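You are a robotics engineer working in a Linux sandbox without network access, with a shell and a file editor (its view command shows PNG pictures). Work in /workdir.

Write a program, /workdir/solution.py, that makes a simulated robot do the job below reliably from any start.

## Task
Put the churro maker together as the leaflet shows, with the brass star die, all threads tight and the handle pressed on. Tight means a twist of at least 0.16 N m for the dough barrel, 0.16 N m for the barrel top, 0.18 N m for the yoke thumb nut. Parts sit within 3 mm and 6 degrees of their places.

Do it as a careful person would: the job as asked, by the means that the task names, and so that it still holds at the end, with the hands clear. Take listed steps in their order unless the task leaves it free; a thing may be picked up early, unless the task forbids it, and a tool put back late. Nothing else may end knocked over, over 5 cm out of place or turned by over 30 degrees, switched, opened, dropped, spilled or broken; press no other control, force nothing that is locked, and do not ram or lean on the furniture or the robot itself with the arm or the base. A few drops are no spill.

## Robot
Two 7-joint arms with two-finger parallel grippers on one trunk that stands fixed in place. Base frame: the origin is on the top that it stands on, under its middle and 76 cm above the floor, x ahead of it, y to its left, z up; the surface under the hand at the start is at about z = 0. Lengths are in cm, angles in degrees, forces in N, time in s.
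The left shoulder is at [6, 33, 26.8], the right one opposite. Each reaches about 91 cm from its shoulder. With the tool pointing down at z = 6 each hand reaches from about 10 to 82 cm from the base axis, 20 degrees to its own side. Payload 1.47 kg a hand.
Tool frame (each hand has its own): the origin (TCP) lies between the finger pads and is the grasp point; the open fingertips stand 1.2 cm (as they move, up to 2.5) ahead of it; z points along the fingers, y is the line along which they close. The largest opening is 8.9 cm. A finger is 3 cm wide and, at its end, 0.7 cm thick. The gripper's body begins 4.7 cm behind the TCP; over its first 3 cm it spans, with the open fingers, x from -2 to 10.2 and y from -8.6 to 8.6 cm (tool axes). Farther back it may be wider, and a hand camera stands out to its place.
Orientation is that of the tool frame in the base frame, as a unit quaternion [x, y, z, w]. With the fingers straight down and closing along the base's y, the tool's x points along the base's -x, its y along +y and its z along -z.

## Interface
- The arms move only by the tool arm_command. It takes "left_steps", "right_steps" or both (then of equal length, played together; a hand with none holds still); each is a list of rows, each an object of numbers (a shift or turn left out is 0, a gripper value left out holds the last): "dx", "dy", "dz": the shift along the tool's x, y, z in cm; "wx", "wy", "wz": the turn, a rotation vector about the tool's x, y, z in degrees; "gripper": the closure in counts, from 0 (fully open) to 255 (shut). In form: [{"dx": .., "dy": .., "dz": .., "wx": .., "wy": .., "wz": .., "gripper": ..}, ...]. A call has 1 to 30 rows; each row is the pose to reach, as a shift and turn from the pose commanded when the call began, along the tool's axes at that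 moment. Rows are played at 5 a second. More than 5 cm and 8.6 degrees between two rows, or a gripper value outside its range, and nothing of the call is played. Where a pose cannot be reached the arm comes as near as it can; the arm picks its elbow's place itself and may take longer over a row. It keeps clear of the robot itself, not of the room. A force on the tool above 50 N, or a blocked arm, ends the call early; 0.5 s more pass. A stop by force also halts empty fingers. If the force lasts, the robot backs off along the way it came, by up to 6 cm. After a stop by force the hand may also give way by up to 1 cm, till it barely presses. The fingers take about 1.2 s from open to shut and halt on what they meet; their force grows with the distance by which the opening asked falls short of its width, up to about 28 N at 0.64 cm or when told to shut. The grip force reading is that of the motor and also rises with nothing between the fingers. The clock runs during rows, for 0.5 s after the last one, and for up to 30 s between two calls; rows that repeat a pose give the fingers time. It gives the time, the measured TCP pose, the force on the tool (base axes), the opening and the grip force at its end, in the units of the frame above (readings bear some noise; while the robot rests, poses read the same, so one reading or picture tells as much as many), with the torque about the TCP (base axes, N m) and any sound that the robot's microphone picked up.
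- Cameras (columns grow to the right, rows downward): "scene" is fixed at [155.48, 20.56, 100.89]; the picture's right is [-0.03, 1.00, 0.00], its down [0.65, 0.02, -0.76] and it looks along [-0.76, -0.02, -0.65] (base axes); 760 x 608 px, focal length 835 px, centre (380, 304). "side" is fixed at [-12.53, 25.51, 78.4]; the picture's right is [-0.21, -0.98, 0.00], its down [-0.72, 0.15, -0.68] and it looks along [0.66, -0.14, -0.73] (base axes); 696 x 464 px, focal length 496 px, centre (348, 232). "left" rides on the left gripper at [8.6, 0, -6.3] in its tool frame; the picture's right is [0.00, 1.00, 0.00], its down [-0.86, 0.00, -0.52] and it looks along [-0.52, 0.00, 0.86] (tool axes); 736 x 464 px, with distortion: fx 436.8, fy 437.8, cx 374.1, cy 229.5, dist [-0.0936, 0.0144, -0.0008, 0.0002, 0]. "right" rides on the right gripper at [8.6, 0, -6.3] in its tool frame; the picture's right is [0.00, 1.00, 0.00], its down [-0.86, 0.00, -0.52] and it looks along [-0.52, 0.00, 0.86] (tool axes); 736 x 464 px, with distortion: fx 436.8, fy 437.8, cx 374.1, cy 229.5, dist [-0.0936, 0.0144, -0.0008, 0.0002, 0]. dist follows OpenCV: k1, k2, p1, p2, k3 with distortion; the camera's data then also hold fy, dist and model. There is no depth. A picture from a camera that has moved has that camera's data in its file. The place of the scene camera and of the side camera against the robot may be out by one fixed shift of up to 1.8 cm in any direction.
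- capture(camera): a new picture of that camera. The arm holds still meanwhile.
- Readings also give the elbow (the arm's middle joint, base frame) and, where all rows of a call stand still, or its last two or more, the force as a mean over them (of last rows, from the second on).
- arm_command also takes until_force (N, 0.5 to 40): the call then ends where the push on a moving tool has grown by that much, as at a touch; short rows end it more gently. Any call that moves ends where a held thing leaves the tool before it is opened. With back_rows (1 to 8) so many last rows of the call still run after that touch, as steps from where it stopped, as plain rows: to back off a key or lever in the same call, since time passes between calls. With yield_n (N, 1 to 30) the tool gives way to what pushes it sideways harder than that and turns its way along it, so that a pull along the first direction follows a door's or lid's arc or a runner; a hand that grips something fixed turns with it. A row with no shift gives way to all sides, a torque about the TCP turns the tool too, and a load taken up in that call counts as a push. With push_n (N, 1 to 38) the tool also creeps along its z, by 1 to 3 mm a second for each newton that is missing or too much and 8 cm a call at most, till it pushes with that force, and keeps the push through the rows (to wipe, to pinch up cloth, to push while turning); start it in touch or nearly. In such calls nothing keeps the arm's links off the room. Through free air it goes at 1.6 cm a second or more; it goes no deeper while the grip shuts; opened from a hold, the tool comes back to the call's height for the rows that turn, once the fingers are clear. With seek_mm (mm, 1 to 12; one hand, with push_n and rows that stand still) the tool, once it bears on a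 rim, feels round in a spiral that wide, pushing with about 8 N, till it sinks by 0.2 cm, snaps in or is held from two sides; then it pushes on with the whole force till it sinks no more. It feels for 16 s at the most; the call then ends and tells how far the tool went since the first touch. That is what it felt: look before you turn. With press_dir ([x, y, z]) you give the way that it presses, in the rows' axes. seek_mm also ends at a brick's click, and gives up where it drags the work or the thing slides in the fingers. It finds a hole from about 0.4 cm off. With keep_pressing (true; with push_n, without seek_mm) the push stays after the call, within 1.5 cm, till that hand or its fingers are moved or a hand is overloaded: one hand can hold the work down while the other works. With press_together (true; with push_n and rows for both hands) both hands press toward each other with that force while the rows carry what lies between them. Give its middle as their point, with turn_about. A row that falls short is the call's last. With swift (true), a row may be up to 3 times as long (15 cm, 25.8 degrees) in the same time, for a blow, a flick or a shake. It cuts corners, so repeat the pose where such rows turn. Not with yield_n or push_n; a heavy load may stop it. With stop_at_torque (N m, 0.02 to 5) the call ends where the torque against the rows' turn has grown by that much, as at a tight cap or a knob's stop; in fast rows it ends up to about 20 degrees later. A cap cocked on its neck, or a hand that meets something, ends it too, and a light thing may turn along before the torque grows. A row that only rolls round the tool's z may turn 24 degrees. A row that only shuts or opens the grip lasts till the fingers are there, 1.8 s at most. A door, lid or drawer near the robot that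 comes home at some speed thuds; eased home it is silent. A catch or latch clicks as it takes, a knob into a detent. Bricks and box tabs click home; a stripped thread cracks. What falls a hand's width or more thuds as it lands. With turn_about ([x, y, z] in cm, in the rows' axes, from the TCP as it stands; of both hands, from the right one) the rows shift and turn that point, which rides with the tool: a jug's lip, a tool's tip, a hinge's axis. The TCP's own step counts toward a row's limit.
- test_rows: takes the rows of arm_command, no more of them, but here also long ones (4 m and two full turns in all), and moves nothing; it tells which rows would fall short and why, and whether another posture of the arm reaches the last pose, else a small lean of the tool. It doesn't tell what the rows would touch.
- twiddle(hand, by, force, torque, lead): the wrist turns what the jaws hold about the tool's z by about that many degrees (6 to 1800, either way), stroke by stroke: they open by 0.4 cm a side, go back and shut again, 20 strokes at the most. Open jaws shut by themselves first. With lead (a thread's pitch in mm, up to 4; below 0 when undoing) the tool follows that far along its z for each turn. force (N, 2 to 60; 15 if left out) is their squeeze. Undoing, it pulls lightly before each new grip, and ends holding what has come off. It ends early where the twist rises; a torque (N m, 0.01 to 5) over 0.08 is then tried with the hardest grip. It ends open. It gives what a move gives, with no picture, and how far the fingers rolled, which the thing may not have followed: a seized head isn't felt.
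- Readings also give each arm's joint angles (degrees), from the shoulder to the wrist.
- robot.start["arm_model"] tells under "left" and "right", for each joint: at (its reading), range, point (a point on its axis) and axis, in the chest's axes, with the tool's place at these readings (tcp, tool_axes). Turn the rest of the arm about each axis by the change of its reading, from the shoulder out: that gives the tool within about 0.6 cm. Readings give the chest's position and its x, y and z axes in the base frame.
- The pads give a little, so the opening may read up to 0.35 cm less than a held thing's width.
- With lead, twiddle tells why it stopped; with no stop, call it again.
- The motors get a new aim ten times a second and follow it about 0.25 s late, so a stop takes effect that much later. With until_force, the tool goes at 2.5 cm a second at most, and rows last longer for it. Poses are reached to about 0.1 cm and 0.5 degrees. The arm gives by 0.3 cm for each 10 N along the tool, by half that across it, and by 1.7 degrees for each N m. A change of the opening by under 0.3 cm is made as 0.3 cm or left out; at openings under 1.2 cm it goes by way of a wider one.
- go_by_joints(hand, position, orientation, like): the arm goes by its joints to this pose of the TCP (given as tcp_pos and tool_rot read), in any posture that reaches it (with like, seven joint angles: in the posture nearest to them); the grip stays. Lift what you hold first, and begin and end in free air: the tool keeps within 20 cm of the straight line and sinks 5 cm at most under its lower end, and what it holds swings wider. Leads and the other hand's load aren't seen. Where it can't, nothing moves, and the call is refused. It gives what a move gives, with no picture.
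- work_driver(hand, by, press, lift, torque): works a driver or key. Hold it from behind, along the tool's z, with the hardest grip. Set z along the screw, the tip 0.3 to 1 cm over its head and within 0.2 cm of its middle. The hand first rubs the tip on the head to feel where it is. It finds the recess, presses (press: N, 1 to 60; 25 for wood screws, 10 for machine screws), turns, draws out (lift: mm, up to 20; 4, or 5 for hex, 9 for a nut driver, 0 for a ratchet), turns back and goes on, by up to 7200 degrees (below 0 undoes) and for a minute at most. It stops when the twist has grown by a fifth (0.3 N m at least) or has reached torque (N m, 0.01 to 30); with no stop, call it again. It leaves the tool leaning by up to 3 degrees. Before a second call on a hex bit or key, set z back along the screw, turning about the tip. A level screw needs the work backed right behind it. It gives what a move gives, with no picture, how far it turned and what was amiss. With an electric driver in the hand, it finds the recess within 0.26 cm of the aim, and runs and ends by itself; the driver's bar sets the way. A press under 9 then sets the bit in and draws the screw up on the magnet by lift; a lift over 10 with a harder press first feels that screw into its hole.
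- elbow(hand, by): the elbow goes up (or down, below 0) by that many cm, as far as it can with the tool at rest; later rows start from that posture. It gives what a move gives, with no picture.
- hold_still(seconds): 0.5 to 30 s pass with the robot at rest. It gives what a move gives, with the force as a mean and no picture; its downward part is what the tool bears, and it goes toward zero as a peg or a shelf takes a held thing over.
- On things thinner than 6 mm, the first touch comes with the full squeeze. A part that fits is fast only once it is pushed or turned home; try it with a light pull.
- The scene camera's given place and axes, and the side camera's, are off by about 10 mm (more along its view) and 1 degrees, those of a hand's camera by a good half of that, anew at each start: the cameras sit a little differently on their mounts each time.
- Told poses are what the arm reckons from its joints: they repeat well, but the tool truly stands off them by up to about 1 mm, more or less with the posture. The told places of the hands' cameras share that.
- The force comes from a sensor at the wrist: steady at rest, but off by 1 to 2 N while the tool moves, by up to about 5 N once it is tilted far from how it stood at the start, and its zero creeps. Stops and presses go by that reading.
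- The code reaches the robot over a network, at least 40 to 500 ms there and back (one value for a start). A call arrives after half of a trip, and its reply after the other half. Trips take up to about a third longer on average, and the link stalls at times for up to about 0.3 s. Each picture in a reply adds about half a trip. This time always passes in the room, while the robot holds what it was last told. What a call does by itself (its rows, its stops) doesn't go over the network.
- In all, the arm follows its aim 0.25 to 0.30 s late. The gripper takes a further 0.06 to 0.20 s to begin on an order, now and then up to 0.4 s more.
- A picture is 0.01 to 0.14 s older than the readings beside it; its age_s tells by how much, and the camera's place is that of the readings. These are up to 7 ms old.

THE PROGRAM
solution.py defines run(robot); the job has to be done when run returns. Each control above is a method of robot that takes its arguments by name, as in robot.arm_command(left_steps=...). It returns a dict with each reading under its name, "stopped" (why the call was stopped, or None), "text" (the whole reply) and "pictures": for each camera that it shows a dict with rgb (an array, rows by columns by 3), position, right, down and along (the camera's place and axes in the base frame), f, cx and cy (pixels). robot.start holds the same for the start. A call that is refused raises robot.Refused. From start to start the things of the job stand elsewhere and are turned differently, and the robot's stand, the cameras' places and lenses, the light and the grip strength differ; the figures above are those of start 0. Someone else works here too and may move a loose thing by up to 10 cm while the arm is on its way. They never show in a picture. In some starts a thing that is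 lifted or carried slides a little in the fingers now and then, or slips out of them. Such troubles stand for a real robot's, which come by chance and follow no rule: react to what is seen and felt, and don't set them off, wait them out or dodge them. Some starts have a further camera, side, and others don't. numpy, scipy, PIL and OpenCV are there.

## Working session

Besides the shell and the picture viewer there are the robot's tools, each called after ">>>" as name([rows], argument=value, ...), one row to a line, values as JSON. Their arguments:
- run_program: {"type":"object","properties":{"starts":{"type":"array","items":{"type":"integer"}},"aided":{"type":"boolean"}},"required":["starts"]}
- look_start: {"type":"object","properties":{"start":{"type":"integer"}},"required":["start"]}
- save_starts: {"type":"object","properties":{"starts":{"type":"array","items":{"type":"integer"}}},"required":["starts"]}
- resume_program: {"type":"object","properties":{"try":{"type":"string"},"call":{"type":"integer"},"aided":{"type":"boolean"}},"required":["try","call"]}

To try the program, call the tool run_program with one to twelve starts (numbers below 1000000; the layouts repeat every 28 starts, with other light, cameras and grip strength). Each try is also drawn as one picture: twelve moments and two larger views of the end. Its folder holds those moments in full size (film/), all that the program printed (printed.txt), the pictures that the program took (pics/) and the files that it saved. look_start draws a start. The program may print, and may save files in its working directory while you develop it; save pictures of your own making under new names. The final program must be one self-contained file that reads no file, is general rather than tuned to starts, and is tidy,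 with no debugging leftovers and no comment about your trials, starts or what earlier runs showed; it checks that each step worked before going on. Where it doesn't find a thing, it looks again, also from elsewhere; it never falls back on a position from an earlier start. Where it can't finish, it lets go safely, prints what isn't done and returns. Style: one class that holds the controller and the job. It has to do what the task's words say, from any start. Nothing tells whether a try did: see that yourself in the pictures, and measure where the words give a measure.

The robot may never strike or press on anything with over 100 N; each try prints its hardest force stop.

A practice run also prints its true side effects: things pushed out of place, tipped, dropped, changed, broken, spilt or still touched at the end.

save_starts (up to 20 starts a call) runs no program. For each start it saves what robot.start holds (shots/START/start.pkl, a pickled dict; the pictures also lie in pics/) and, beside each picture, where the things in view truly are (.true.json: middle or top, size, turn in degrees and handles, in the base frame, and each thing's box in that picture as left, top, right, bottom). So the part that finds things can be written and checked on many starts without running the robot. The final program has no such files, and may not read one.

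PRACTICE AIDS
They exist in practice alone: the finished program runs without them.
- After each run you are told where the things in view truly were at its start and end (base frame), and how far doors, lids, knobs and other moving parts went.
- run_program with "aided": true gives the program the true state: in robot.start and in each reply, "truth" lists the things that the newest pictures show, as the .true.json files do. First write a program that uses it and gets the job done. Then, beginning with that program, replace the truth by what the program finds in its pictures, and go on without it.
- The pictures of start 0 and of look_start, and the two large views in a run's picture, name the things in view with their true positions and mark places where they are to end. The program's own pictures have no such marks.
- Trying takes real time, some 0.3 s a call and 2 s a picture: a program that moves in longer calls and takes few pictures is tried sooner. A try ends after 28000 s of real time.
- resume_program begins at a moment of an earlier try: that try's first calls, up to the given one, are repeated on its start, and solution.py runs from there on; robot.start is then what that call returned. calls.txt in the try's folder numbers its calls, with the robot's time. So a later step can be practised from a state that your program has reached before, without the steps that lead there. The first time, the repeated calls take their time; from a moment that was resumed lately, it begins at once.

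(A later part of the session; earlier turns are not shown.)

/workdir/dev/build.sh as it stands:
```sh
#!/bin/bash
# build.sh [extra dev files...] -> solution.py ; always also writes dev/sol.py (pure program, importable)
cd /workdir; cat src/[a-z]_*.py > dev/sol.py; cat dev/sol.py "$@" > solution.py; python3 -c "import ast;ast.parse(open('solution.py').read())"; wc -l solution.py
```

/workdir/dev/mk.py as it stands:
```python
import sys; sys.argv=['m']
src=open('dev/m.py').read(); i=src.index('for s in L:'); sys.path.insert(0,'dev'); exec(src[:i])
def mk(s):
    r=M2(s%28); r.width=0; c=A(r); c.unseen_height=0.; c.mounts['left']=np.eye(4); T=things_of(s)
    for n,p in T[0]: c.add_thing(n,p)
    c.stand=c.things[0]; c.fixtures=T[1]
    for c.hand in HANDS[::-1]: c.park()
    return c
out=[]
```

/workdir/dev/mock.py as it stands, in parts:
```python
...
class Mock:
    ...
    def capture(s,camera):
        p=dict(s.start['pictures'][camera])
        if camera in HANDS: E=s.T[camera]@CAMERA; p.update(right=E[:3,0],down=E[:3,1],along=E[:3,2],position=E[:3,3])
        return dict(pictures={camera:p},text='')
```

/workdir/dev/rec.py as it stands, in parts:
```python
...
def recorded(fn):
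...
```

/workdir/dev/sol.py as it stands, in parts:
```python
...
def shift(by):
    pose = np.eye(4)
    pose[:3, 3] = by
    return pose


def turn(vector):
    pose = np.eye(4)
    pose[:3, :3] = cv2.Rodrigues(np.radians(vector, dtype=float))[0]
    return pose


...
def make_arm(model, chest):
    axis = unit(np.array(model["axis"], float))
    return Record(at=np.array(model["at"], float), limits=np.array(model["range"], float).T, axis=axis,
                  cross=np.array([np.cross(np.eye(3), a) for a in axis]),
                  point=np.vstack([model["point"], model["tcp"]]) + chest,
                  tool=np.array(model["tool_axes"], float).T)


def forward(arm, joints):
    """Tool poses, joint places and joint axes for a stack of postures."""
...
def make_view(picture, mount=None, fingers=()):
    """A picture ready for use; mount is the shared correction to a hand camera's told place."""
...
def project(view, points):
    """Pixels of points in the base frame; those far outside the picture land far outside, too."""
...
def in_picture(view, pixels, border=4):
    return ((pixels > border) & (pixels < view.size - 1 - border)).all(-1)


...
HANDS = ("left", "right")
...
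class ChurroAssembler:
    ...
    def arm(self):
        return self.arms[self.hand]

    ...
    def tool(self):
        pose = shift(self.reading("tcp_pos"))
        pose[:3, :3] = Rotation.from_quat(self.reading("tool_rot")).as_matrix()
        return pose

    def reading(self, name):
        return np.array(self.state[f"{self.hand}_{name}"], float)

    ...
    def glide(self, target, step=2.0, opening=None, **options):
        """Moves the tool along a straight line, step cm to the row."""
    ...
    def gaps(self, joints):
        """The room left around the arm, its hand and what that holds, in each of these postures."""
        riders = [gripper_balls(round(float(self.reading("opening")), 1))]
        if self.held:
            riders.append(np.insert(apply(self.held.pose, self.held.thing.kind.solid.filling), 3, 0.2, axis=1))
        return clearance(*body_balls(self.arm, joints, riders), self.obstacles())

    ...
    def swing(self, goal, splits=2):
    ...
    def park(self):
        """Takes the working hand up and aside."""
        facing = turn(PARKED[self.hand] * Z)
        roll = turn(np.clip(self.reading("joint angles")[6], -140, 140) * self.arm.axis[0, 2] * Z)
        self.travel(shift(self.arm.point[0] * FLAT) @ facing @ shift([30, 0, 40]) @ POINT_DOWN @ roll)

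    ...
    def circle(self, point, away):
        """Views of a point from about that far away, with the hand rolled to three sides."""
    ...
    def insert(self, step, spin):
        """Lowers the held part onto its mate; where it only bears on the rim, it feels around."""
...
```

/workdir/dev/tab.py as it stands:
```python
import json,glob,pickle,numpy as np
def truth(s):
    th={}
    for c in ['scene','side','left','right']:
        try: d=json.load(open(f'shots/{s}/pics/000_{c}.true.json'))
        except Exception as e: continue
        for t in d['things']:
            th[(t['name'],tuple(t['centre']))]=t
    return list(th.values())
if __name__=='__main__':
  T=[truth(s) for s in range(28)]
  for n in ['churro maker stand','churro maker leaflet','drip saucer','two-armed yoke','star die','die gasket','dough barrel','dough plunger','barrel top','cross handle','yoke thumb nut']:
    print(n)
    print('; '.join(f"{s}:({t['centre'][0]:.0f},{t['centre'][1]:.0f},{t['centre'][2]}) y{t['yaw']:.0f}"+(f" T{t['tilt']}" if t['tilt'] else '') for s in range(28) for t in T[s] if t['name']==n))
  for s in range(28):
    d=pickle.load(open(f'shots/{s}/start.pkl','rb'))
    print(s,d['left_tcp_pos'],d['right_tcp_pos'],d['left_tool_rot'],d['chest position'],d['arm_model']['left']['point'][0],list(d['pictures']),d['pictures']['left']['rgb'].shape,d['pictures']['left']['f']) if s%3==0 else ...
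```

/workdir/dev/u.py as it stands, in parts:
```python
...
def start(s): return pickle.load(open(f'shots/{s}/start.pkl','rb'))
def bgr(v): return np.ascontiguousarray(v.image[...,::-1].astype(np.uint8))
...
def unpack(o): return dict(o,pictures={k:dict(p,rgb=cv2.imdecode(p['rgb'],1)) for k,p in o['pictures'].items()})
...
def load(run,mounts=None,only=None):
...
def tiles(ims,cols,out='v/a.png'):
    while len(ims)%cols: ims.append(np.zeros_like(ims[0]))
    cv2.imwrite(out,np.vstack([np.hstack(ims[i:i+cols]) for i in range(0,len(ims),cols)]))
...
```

```bash
cd /workdir && cat > /tmp/a1.py <<'E'
import sys; sys.path.insert(0,'/workdir/dev')
from u import *
s=start(0); arm=make_arm(s['arm_model']['left'],np.array([0,0,26.8]))
t,p,a=forward(arm,np.zeros((1,7))); print(p[0]-p[0,0]); print(a[0]); print(arm.limits)
for n in range(28):
    s=start(n); L=[t for t in truth(n) if 'leaflet' in t['name']]
    print(n,list(s['pictures'])[-1][:4],np.round(s['left_joint angles']).astype(int)[:4],np.round(s['right_joint angles']).astype(int)[:4],L and (np.round(L[0]['centre'][:2]),L[0]['yaw']))
E
python3 /tmp/a1.py
```

```text
[[  0.     0.     0.  ]
 [  0.     0.     0.  ]
 [  0.01   0.01  29.3 ]
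 [  5.26   0.    29.31]
 [ -2.49   0.01  63.56]
 [ -2.49   0.01  63.56]
 [-10.08   0.01  73.26]]
[[ 0.  0. -1.]
 [ 0.  1.  0.]
 [-0.  0. -1.]
 [ 0.  1.  0.]
 [-0.  0. -1.]
 [ 0.  1.  0.]
 [-0.  0. -1.]]
[[-175. -116. -175.   -3. -175.  -95. -175.]
 [ 175.  118.  175.  181.  175.  178.  175.]]
0 side [ 97 -43 -71 104] [ 42 -13  -4 114] (array([35., 43.]), 42.0)
1 side [-56 -32  18 125] [45  6  6 89] (array([27., 68.]), 45.0)
2 side [-39 -34  18 122] [18 14 21 93] (array([34., 52.]), 42.0)
3 side [-54 -16  31 115] [27 17 14 88] (array([37., 46.]), 33.0)
4 side [-51 -39  24 126] [29  9 12 95] (array([21., 61.]), 56.0)
5 side [-59 -20  24 113] [ 46   3   3 102] (array([33., 61.]), 42.0)
6 side [-62 -25  24 119] [45  6  4 91] (array([19., 65.]), 67.0)
7 side [-100  -17   27  111] [31 10 11 90] (array([33., 51.]), 39.0)
8 side [-59 -23  23 120] [47  7  4 88] (array([16., 65.]), 58.0)
9 side [-57 -25  28 128] [ 44   4   4 100] (array([30., 54.]), 46.0)
10 side [-48 -20  32 127] [36 13  8 93] (array([33., 51.]), 39.0)
11 side [-54 -24  16 121] [30  9 11 89] (array([29., 55.]), 41.0)
12 side [ 43 -13  -5 120] [ 63 -38 -36 128] (array([20.,  6.]), 78.0)
13 side [-50 -27  22 128] [45  5  4 98] (array([23., 59.]), 58.0)
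14 side [-51 -42  27 132] [45  6  5 99] (array([30., 53.]), 47.0)
15 side [-58 -22  26 126] [47  8  4 85] (array([27., 58.]), 49.0)
16 side [  71  -22 -104   98] [106 -43 -80 103] (array([32., 33.]), 45.0)
17 side [ 35 -32 -18 128] [ 37  -8   4 116] (array([35., 49.]), 40.0)
18 side [-45 -23  10 125] [42 18  5 86] (array([30., 52.]), 46.0)
19 side [-37 -15  -6 115] [ 66 -18 -38 125] (array([58., 20.]), 68.0)
20 side [-65 -23  31 121] [ 46   6   5 101] (array([28., 54.]), 42.0)
21 side [-49 -34  25 125] [40  1  7 94] (array([25., 57.]), 57.0)
22 side [ 76 -15 -49 116] [ 60 -40 -24 127] (array([18.,  7.]), 78.0)
23 side [-48 -21  10 125] [44 20  4 85] (array([25., 65.]), 46.0)
24 side [-60 -23  26 126] [43 19  4 83] (array([24., 58.]), 50.0)
25 side [ 61 -34 -24 124] [-40  41  59  81] (array([22., 17.]), 81.0)
26 side [ 46 -30 -24 128] [ 42 -13  -4 107] (array([26., 32.]), 58.0)
27 side [-66 -22  27 122] [33 12 10 94] (array([23., 67.]), 55.0)
```

```bash
cd /workdir && cat > /tmp/a2.py <<'E'
import sys; sys.path.insert(0,'/workdir/dev')
from u import *
B=np.array([(1,0,7,0,5),(1,0,6,6,5),(1,0,3,12,5),(1,0,0,17,5),(2,0,0,-8,4.8),(2,2.5,0,-4,5),(2,5.25,0,0,5),(3,0,-5.5,0,4.7),(3,-3,-5,5,4.7),(3,-6,-2.5,10,4.7),(3,-7.75,0,15,4.3),(4,0,0,-14,4.2),(4,0,1,-9,4.4),(4,0,3,-4,4.4),(4,0,3,0,4.4),(5,0,-1,0,4.3),(5,-7.6,0,0,4.3),(5,-7.6,0,6,4.3)])
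def balls(arm,q):
    t,p,a=forward(arm,np.array([q])); R=np.eye(3); Rs=[]
    for i in range(7): R=R@turn(q[i]*(Y if i%2 else -Z))[:3,:3]; Rs.append(R)
    return np.array([p[0,int(b[0])]+Rs[int(b[0])]@b[1:4] for b in B])
ims=[]
for n,cam,h in ((0,'scene','left'),(16,'scene','left'),(0,'scene','right'),(1,'scene','left'),(16,'scene','right'),(1,'side','right')):
    s=start(n); v=make_view(s['pictures'][cam]); arm=make_arm(s['arm_model'][h],np.array([0,0,26.8])); C=balls(arm,s[h+'_joint angles'])
    uv=project(v,C); c=(uv.min(0)+uv.max(0))/2; W=400; S=W/2/((uv.max(0)-uv.min(0)).max()/2+45)
    im=cv2.warpAffine(bgr(v),np.array([[S,0,W/2-S*c[0]],[0,S,W/2-S*c[1]]]),(W,W),flags=cv2.INTER_CUBIC)
    for u,p,b in zip(uv,C,B): cv2.circle(im,tuple(((u-c)*S+W/2).astype(int).tolist()),int(b[4]*S*v.focal[0]/((p-v.told[:3,3])@v.told[:3,2])),[(0,0,255),(0,160,0)][int(b[0])%2],1,cv2.LINE_AA)
    ims.append(im)
tiles(ims,3)
E
python3 /tmp/a2.py
```

```text
(no output)
```

View /workdir/v/a.png

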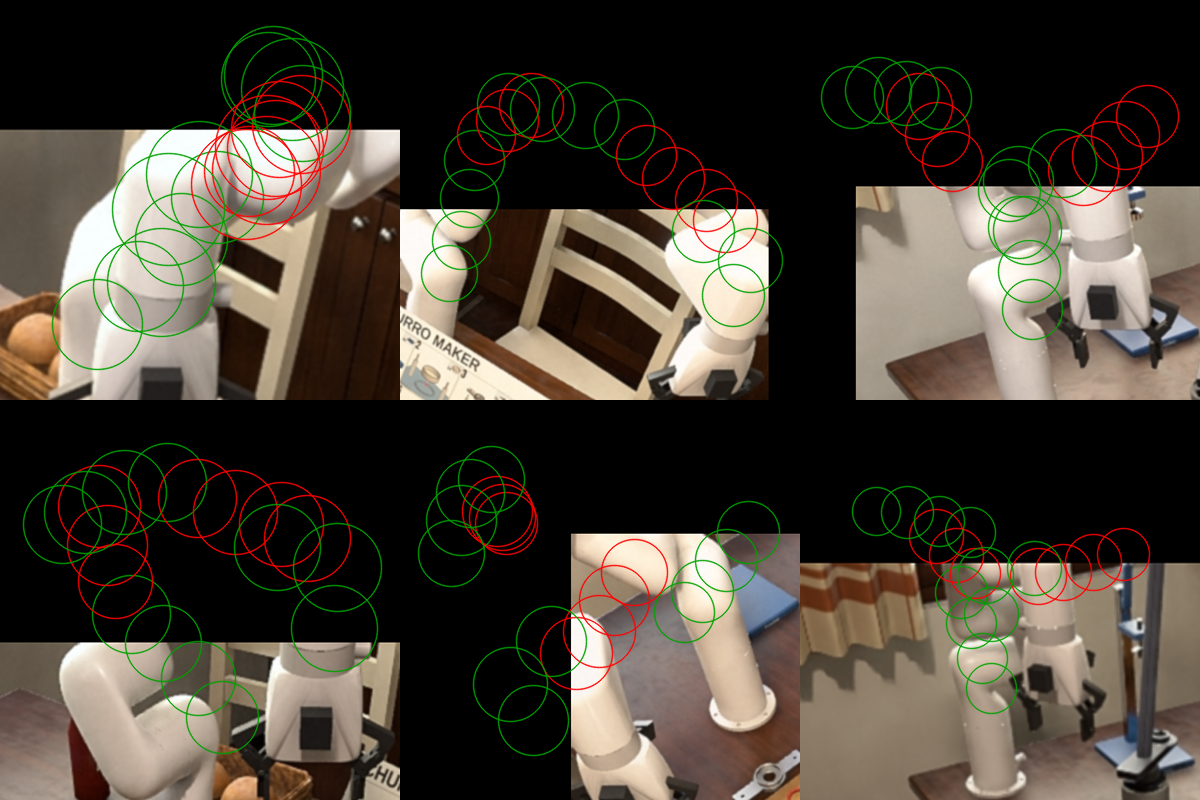

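```bash
cd /workdir && ls runs/016_start59/film | head -20 | tr '\n' ' '; head -c 400 runs/016_start59/calls.txt
```

```text
00_0s.png 01_35s.png 02_95s.png 03_135s.png 04_219s.png 05_306s.png 06_469s.png 07_644s.png 08_796s.png 09_930s.png 10_1153s.png 11_1290s.png 1 1.1 s arm_command
2 2.7 s arm_command
3 5.7 s go_by_joints
4 7.5 s go_by_joints
5 7.8 s capture
6 8.2 s capture
7 11.4 s go_by_joints
8 11.7 s capture
9 15.9 s go_by_joints
10 16.2 s capture
11 19.6 s go_by_joints
12 19.9 s capture
13 24.4 s go_by_joints
14 24.6 s capture
15 26.3 s go_by_joints
16 26.6 s capture
17 29.1 s go_by_joints
18 29.4 s capture
19 34.6 s go_by_joints
20 34.9 s capture
21
```

```bash
cd /workdir && cat > /tmp/a3.py <<'E'
import sys,re; sys.path.insert(0,'/workdir/dev')
from u import *
B=np.array([(1,0,7,0,5),(1,0,6,6,5),(1,0,3,12,5),(1,0,0,17,5),(2,0,0,-8,4.8),(2,2.5,0,-4,5),(2,5.25,0,0,5),(3,0,-5.5,0,4.7),(3,-3,-5,5,4.7),(3,-6,-2.5,10,4.7),(3,-7.75,0,15,4.3),(4,0,0,-14,4.2),(4,0,1,-9,4.4),(4,0,3,-4,4.4),(4,0,3,0,4.4),(5,0,-1,0,4.3),(5,-7.6,0,0,4.3),(5,-7.6,0,6,4.3)])*[1,1,-1,1,1]
if len(sys.argv)>1: exec(open(sys.argv[1]).read())
def balls(arm,q):
    t,p,a=forward(arm,np.array([q])); R=np.eye(3); Rs=[]
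    for i in range(7): R=R@turn(q[i]*(Y if i%2 else -Z))[:3,:3]; Rs.append(R)
    return np.array([p[0,int(b[0])]+Rs[int(b[0])]@b[1:4] for b in B])
c=[]
for d in sorted(glob.glob('runs/016_*')):
    st=pickle.load(open(d+'/rec00.pkl','rb'))[0][2]; P=unpack(st)['pictures']['scene']; arm=make_arm(st['arm_model']['left'],np.array([0,0,26.8]))
    Q={int(m[1]):eval(m[2]) for m in re.finditer(r'#\d+ \w+ l t(\d+) p\S+ q(\S+)',open(d+'/log.txt').read())}
    for f in glob.glob(d+'/film/[01]*s.png'):
        t=int(f.split('_')[-1][:-5]); q=Q.get(t) or Q.get(t-1)
        if q:
            v=make_view(P); C=balls(arm,q); uv=project(v,C); c.append((in_picture(v,uv,15).sum()+np.ptp(uv[:,0])/60,f,v,C,q))
c.sort(key=lambda x:-x[0]); ims=[]; seen=[]
for _,f,v,C,q in c:
    if any(abs(q[0]-a)<7 for a in seen) or len(ims)==4: continue
    seen.append(q[0]); print(f,q); I=cv2.imread(f); assert I.shape[1]==760,I.shape
    uv=project(v,C); m=(uv.min(0)+uv.max(0))/2; W=560; S=W/2/((uv.max(0)-uv.min(0)).max()/2+45); o=np.array([W/2,200])
    im=cv2.warpAffine(I,np.c_[np.eye(2)*S,o-S*m],(W,400),flags=cv2.INTER_CUBIC)
    for u,p,b in zip(uv,C,B): cv2.circle(im,tuple(((u-m)*S+o).astype(int).tolist()),int(b[4]*S*v.focal[0]/((p-v.told[:3,3])@v.told[:3,2])),[(0,0,255),(0,160,0)][int(b[0])%2],1,cv2.LINE_AA)
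    ims.append(im)
tiles(ims,2)
E
python3 /tmp/a3.py
```

```text
runs/016_start68/film/03_105s.png [59, 60, 0, 61, 0, 44, -1]Traceback (most recent call last):
  File "/tmp/a3.py", line 20, in <module>
    seen.append(q[0]); print(f,q); I=cv2.imread(f); assert I.shape[1]==760,I.shape
                                                           ^^^^^^^^^^^^^^^
AssertionError: (400, 640, 3)
```

View /workdir/v/a.png

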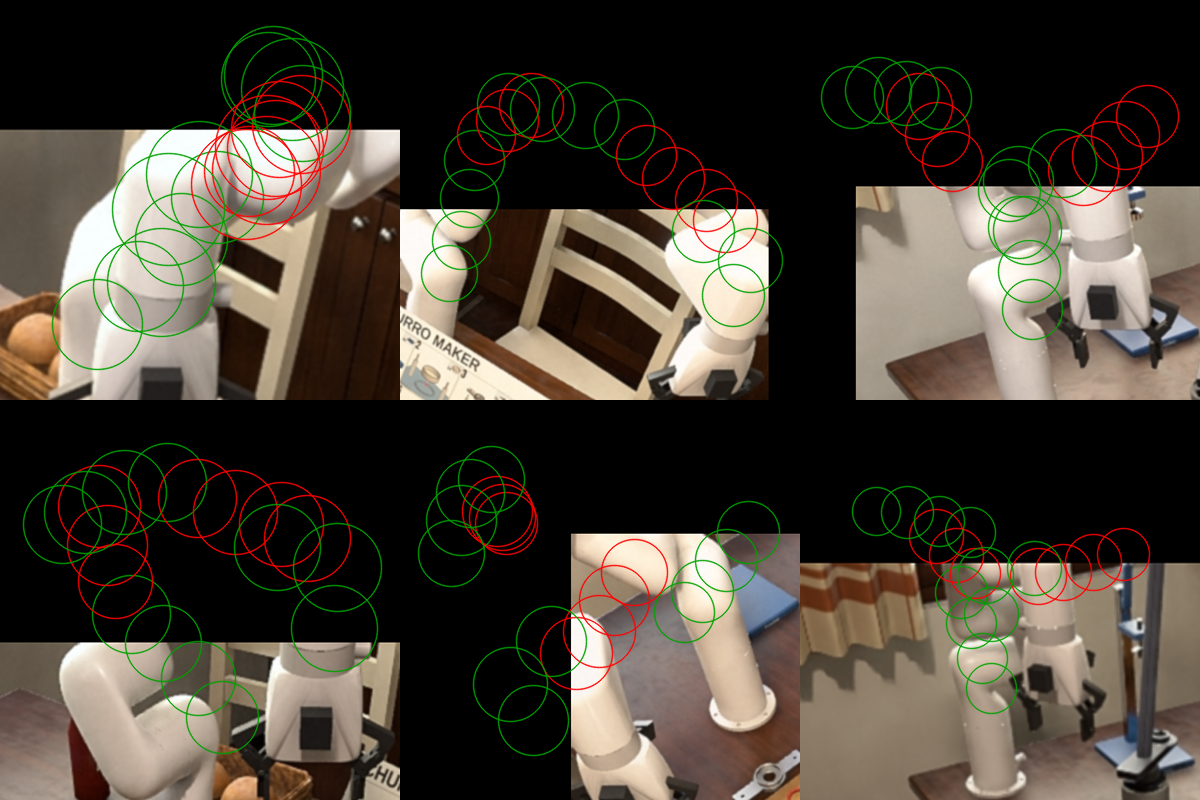

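```bash
cd /workdir && cat > dev/x_arm.py <<'E'
def _x(robot):
    c=ChurroAssembler(robot)
    for c.hand in HANDS: c.glide(shift(max(36-c.tool[2,3],0)*Z)@c.tool,3.0)
    for c.hand in HANDS: c.park()
    for q in ([-20,55,0,40,0,0,0],[-38,75,0,15,0,0,0],[-38,75,0,15,0,-60,0],[-38,70,0,10,90,80,0],[-10,80,-85,80,0,70,0]):
        try: c.swing(np.array(q,float))
        except RuntimeError as e: print(e)
        robot.capture(camera='scene'); robot.capture(camera='side')
run=recorded(_x)
E
dev/build.sh dev/rec.py dev/x_arm.py
```

```text
1729 solution.py
```

>>> run_program(starts=[29], aided=true)

```text
start 29: the program ran to its end; ended at 34 s after 27 calls; force stops 1, the hardest at 94 N; side effects: none; picture: runs/017_start29/film.png
truly, at the start (base frame, cm): churro maker stand middle [53.3, 36.5, 4.4], turned 32.0 degrees; drip saucer middle [39.3, 23.2, 1.7], turned 55.0 degrees; two-armed yoke middle [22.3, 26.5, 1.8], turned 146.0 degrees; star die middle [46.4, 3.6, 1.6], turned 105.0 degrees; die gasket middle [33.6, 15.0, 1.9], turned 55.0 degrees; dough plunger middle [71.5, 56.5, 8.2], turned -165.0 degrees; yoke thumb nut middle [55.0, 72.7, 2.0], turned 12.0 degrees; yoke thumb nut middle [66.6, 73.6, 2.0], turned -140.0 degrees; dough barrel middle [54.7, 64.3, 6.4], turned 55.0 degrees; barrel top middle [79.9, 72.4, 1.1], turned -95.0 degrees; cross handle middle [64.9, 64.2, 2.0], turned -133.0 degrees; plain die middle [47.5, 17.5, 2.6], turned 55.0 degrees; churro die board middle [35.6, 19.7, 1.2], turned 55.0 degrees; churro maker leaflet middle [27.2, 68.5, 13.3], turned 45.0 degrees
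truly, at the end (base frame, cm): churro maker stand middle [53.3, 36.5, 4.4], turned 32.0 degrees; drip saucer middle [39.3, 23.2, 1.7], turned 55.0 degrees; two-armed yoke middle [22.3, 26.5, 1.8], turned 146.0 degrees; star die middle [46.4, 3.6, 1.6], turned 105.0 degrees; die gasket middle [33.6, 15.0, 1.9], turned 55.0 degrees; dough plunger middle [71.5, 56.5, 8.2], turned -165.0 degrees; yoke thumb nut middle [55.0, 72.7, 2.0], turned 12.0 degrees; yoke thumb nut middle [66.6, 73.6, 2.0], turned -140.0 degrees; dough barrel middle [54.7, 64.3, 6.4], turned 55.0 degrees; barrel top middle [79.9, 72.4, 1.1], turned -95.0 degrees; cross handle middle [64.9, 64.2, 2.0], turned -133.0 degrees; churro maker leaflet middle [27.2, 68.5, 13.3], turned 45.0 degrees
a move was stopped: stopped (right hand): the force on the tool passed its limit at 94 N (the readings are from after the stop); tEND sim 33 real 30 cpu 1 calls 27
```

```bash
cd /workdir && grep -v capture runs/017_start29/log.txt | cut -c1-110 | sed -n 4,22p; cat > /tmp/a3.py <<'E'
import sys,re; sys.path.insert(0,'/workdir/dev')
from u import *
B=np.array([(1,0,7,0,5),(1,0,6,6,5),(1,0,3,12,5),(1,0,0,17,5),(2,0,0,-8,4.8),(2,2.5,0,-4,5),(2,5.25,0,0,5),(3,0,-5.5,0,4.7),(3,-3,-5,5,4.7),(3,-6,-2.5,10,4.7),(3,-7.75,0,15,4.3),(4,0,0,-14,4.2),(4,0,1,-9,4.4),(4,0,3,-4,4.4),(4,0,3,0,4.4),(5,0,-1,0,4.3),(5,-7.6,0,0,4.3),(5,-7.6,0,6,4.3)])*[1,1,-1,1,1]
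if len(sys.argv)>1: exec(open(sys.argv[1]).read())
def balls(arm,q):
    t,p,a=forward(arm,np.array([q])); R=np.eye(3); Rs=[]
    for i in range(7): R=R@turn(q[i]*(Y if i%2 else -Z))[:3,:3]; Rs.append(R)
    return np.array([p[0,int(b[0])]+Rs[int(b[0])]@b[1:4] for b in B])
V,T,M=load('017_start29'); V=[v for v in V if v.hand=='scene']; ims=[]; arm=make_arm(start(1)['arm_model']['right'],np.array([0,0,26.8]))
for v in V[:2]+V[3:]:
    q=v.state['right_joint angles']; C=balls(arm,q)
    uv=project(v,C); m=(uv.min(0)+uv.max(0))/2; W=560; S=W/2/((uv.max(0)-uv.min(0)).max()/2+45); o=np.array([W/2,170])
    im=cv2.warpAffine(bgr(v),np.c_[np.eye(2)*S,o-S*m],(W,340),flags=cv2.INTER_CUBIC)
    for u,p,b in zip(uv,C,B): cv2.circle(im,tuple(((u-m)*S+o).astype(int).tolist()),int(b[4]*S*v.focal[0]/((p-v.told[:3,3])@v.told[:3,2])),[(0,0,255),(0,160,0)][int(b[0])%2],1,cv2.LINE_AA)
    ims.append(im)
tiles(ims,2)
E
python3 /tmp/a3.py
```

```text
  #4 go_ r t7 p[21.0,-58.98,40.03] q[-56,-32,-2,118,-1,94,-128] F[0.1,-0.1,0.4] Tz-0.01 w8.88/0.0 
  #5 REFUSED go_by_joints it found no way there; nothing moved
  #6 go_ r t10 p[58.07,-75.88,49.04] q[-40,11,1,79,-1,47,-64] F[0.1,0.1,0.3] Tz-0.03 w8.88/0.1 
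  #7 REFUSED go_by_joints it found no way there; nothing moved
  #8 go_ r t12 p[75.83,-72.98,50.51] q[-30,33,0,60,0,24,-32] F[0.2,0.2,0.5] Tz-0.04 w8.88/0.1 
  #9 REFUSED go_by_joints it found no way there; nothing moved
the arm refused a move
  #12 REFUSED go_by_joints it found no way there; nothing moved
  #13 REFUSED go_by_joints it found no way there; nothing moved
  #14 go_ r t16 p[77.54,-77.48,49.72] q[-31,44,-2,48,3,18,-26] F[0.5,0.2,0.5] Tz-0.07 w8.88/0.0 
  #15 go_ r t18 p[78.23,-81.44,48.54] q[-32,54,-3,36,6,13,-20] F[0.6,0.1,0.5] Tz-0.07 w8.88/0.0 
  #16 go_ r t20 p[75.8,-87.46,44.75] q[-38,66,0,32,0,-8,0] F[0.7,0.3,0.7] Tz-0.12 w8.88/0.0 
  #19 go_ r t23 p[60.95,-75.89,62.25] q[-38,67,1,29,0,-67,0] F[0.5,0.6,1.0] Tz-0.07 w8.88/0.0 
  #22 go_ r t29 p[77.91,-60.01,47.44] q[-42,57,17,32,78,76,-9] F[0.7,0.2,0.7] Tz0.04 w8.88/0.1 
  #25 go_ r t33 p[23.8,-95.29,22.41] q[-20,66,-63,71,-18,73,10] F[0.1,0.5,0.1] Tz0.04 w8.88/0.2 stopped (right
a move was stopped: stopped (right hand): the force on the tool passed its limit at 94 N (the readings are fro
END sim 33 real 30 cpu 1 calls 27
```

View /workdir/v/a.png

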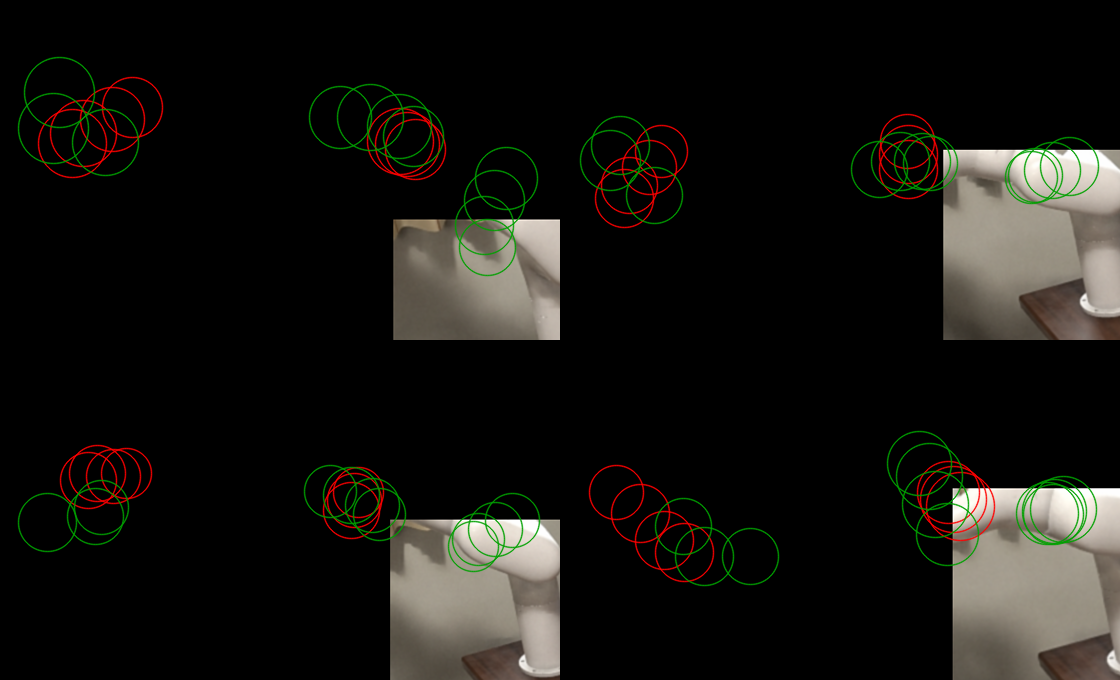

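```bash
cd /workdir && cat > dev/x_arm.py <<'E'
def _x(robot):
    c=ChurroAssembler(robot)
    for c.hand in HANDS: c.glide(shift(max(36-c.tool[2,3],0)*Z)@c.tool,3.0)
    for c.hand in HANDS: c.park()
    for q in ([25,30,0,80,0,50,0],[32,66,0,35,0,-12,0],[32,62,0,38,70,-40,0],[5,68,60,60,0,-30,0]):
        try: c.swing(np.array(q,float))
        except RuntimeError as e: print(e)
        robot.capture(camera='scene'); robot.capture(camera='side')
run=recorded(_x)
E
dev/build.sh dev/rec.py dev/x_arm.py; cat > /tmp/a4.py <<'E'
exec(open('/workdir/dev/mk.py').read())
c=mk(29); c.hand='right'; print(forward(c.arm,np.zeros((1,7)))[2][0].ravel(), (forward(c.arm,np.zeros((1,7)))[1][0]-c.arm.point[0])[3:].ravel())
Q=np.array([c.reading('joint angles'),[25,30,0,80,0,50,0],[32,66,0,35,0,-12,0],[32,62,0,38,70,-40,0],[5,68,60,60,0,-30,0]],float)
print(forward(c.arm,Q)[0][:,:3,3],[c.gaps(np.linspace(a,b,30)).min() for a,b in zip(Q,Q[1:])])
E
python3 /tmp/a4.py
```

```text
1729 solution.py
[ 0.  0.  1.  0.  1.  0.  0.  0.  1.  0.  1.  0.  0.  0.  1. -0.  1.  0.  0. -0.  1.] [  5.25  -0.    29.31  -2.49   0.    63.56  -2.49   0.    63.56 -10.1    0.    73.25]
[[ 21.01 -58.98  40.01]
 [ 69.09  -3.58  24.53]
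 [ 81.1   13.92  43.01]
 [ 83.38  -8.67  42.47]
 [ 82.42   5.67  39.08]] [np.float64(5.0), np.float64(5.0), np.float64(5.0), np.float64(5.0)]
```

>>> run_program(starts=[29], aided=true)

```text
start 29: the program ran to its end; ended at 26 s after 20 calls; force stops 0; side effects: none; picture: runs/018_start29/film.png
truly, at the start (base frame, cm): churro maker stand middle [53.3, 36.5, 4.4], turned 32.0 degrees; drip saucer middle [39.3, 23.2, 1.7], turned 55.0 degrees; two-armed yoke middle [22.3, 26.5, 1.8], turned 146.0 degrees; star die middle [46.4, 3.6, 1.6], turned 105.0 degrees; die gasket middle [33.6, 15.0, 1.9], turned 55.0 degrees; dough plunger middle [71.5, 56.5, 8.2], turned -165.0 degrees; yoke thumb nut middle [55.0, 72.7, 2.0], turned 12.0 degrees; yoke thumb nut middle [66.6, 73.6, 2.0], turned -140.0 degrees; dough barrel middle [54.7, 64.3, 6.4], turned 55.0 degrees; barrel top middle [79.9, 72.4, 1.1], turned -95.0 degrees; cross handle middle [64.9, 64.2, 2.0], turned -133.0 degrees; plain die middle [47.5, 17.5, 2.6], turned 55.0 degrees; churro die board middle [35.6, 19.7, 1.2], turned 55.0 degrees; churro maker leaflet middle [27.2, 68.5, 13.3], turned 45.0 degrees
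truly, at the end (base frame, cm): churro maker stand middle [53.3, 36.5, 4.4], turned 32.0 degrees; drip saucer middle [39.3, 23.2, 1.7], turned 55.0 degrees; two-armed yoke middle [22.3, 26.5, 1.8], turned 146.0 degrees; star die middle [46.4, 3.6, 1.6], turned 105.0 degrees; die gasket middle [33.6, 15.0, 1.9], turned 55.0 degrees; dough plunger middle [71.5, 56.5, 8.2], turned -165.0 degrees; yoke thumb nut middle [55.0, 72.7, 2.0], turned 12.0 degrees; yoke thumb nut middle [66.6, 73.6, 2.0], turned -140.0 degrees; dough barrel middle [54.7, 64.3, 6.4], turned 55.0 degrees; barrel top middle [79.9, 72.4, 1.1], turned -95.0 degrees; cross handle middle [64.9, 64.2, 2.0], turned -133.0 degrees; churro maker leaflet middle [27.2, 68.5, 13.3], turned 45.0 degrees
END sim 25 real 26 cpu 1 calls 20
```

```bash
cd /workdir && sed -i 's/017_start29/018_start29/; s/else -Z/else Z/; s/V\[:2\]+V\[3:\]/V/' /tmp/a3.py && python3 /tmp/a3.py
```

```text
(no output)
```

View /workdir/v/a.png

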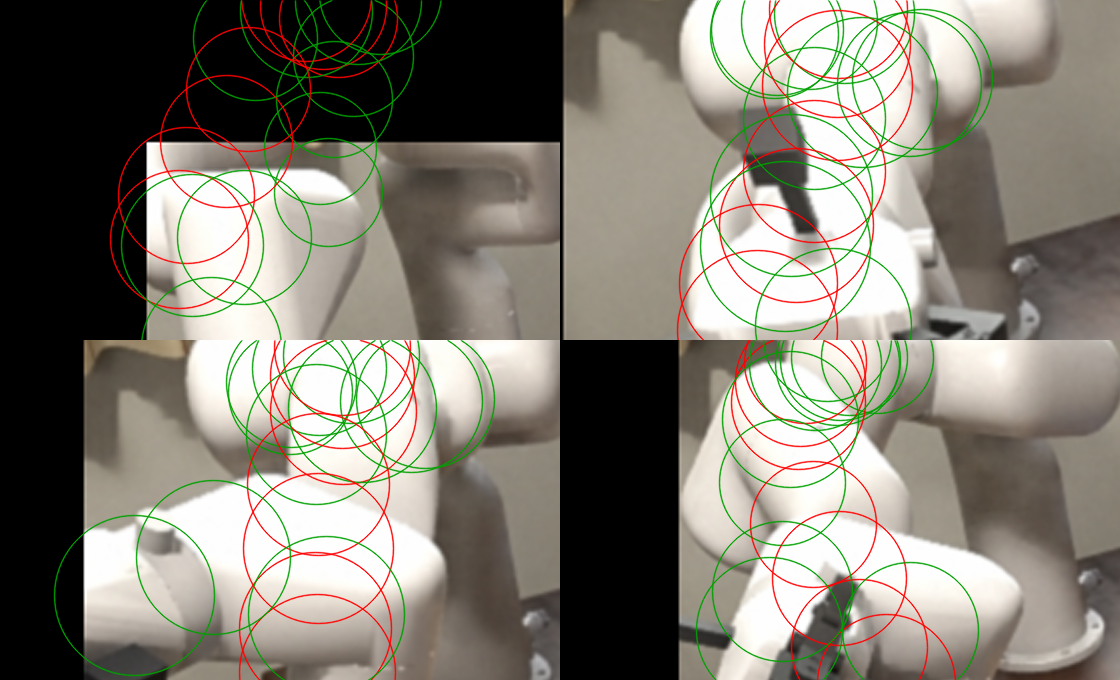

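```bash
cd /workdir && cat > /tmp/B.py <<'E'
B=np.array([(1,0,5,0,4.8),(1,0,10.5,0,4.8),(1,0,10,6,4.6),(1,0,8,12,4.6),(1,0,3,15,4.8),(1,0,0,18,4.8),(2,1,0,-6,4.6),(2,5.25,0,0,4.6),(3,0,-6,0,4.4),(3,-3.5,-7,5,4.2),(3,-7,-6,10,4.2),(3,-7.75,-2,13,4.2),(4,0,0,-16,4.0),(4,0,1,-11,4.0),(4,0,3,-6,4.0),(4,0,3.5,0,4.0),(5,0,-2,0,4.2),(5,-7.6,0,-3,4.2),(5,-7.6,0,2,4.2),(5,-7.6,0,7,4.2)])*[1,1,-1,1,1]
E
python3 - <<'E'
s=open('/tmp/a3.py').read()
s=s.replace("V=[v for v in V if v.hand=='scene']","V=[V[3],V[5],V[7],V[6]]").replace("S=W/2/((uv.max(0)-uv.min(0)).max()/2+45)","S=min([W,340]/(np.ptp(uv,axis=0)+70))")
open('/tmp/a3.py','w').write(s)
E
python3 /tmp/a3.py /tmp/B.py
```

```text
(no output)
```

View /workdir/v/a.png

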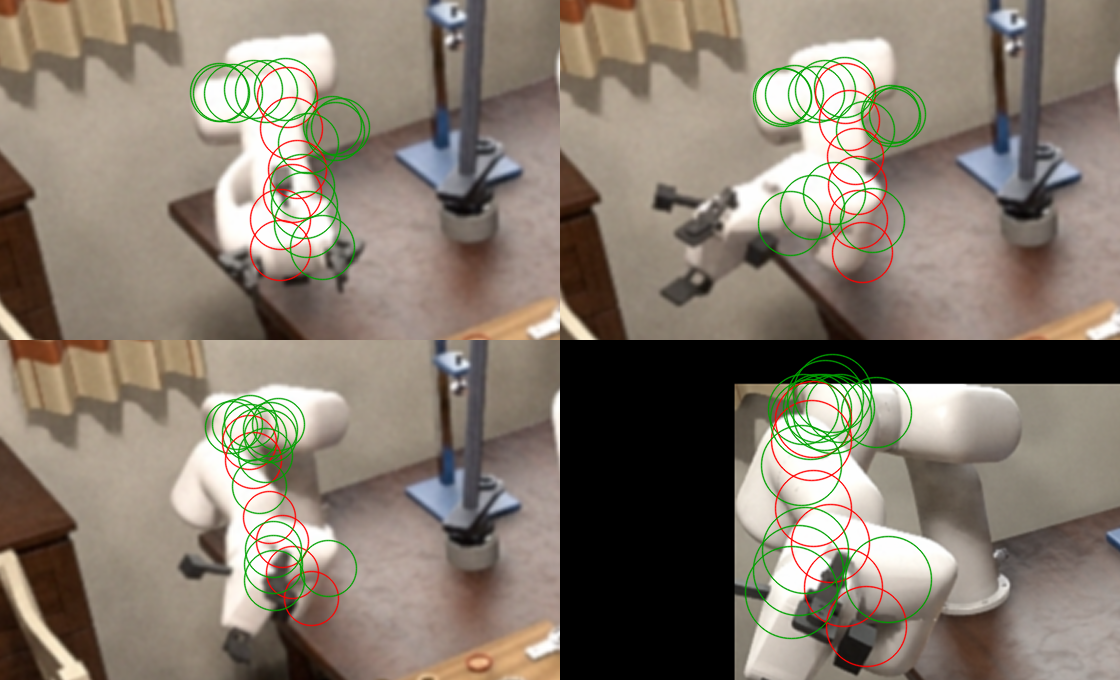

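```bash
cd /workdir && cat > /tmp/B.py <<'E'
B=np.array([(1,0,3,0,4.8),(1,0,9,0,4.8),(1,0,10,7,4.4),(1,0,9.5,14.5,4.6),(1,0,2,16,4.8),(1,0,0,21,4.6),(2,5.25,0,0,4.6),(3,0,-8.5,0,4.6),(3,-3.5,-9.5,5,4.0),(3,-7,-9,11,4.0),(3,-7.75,-2,13,4.2),(4,0,0,-15,4.0),(4,0,-2,-11,4.0),(4,0,-6.5,-7,3.2),(4,0,-5,0,4.0),(5,0,1,0,4.2),(5,-7.6,0,-1,4.2),(5,-7.6,0,6,4.2)])
E
sed -i 's/V=\[V\[3\],V\[5\],V\[7\],V\[6\]\]/V=[V[3],V[1],V[7],V[2]]/' /tmp/a3.py; python3 /tmp/a3.py /tmp/B.py
```

```text
(no output)
```

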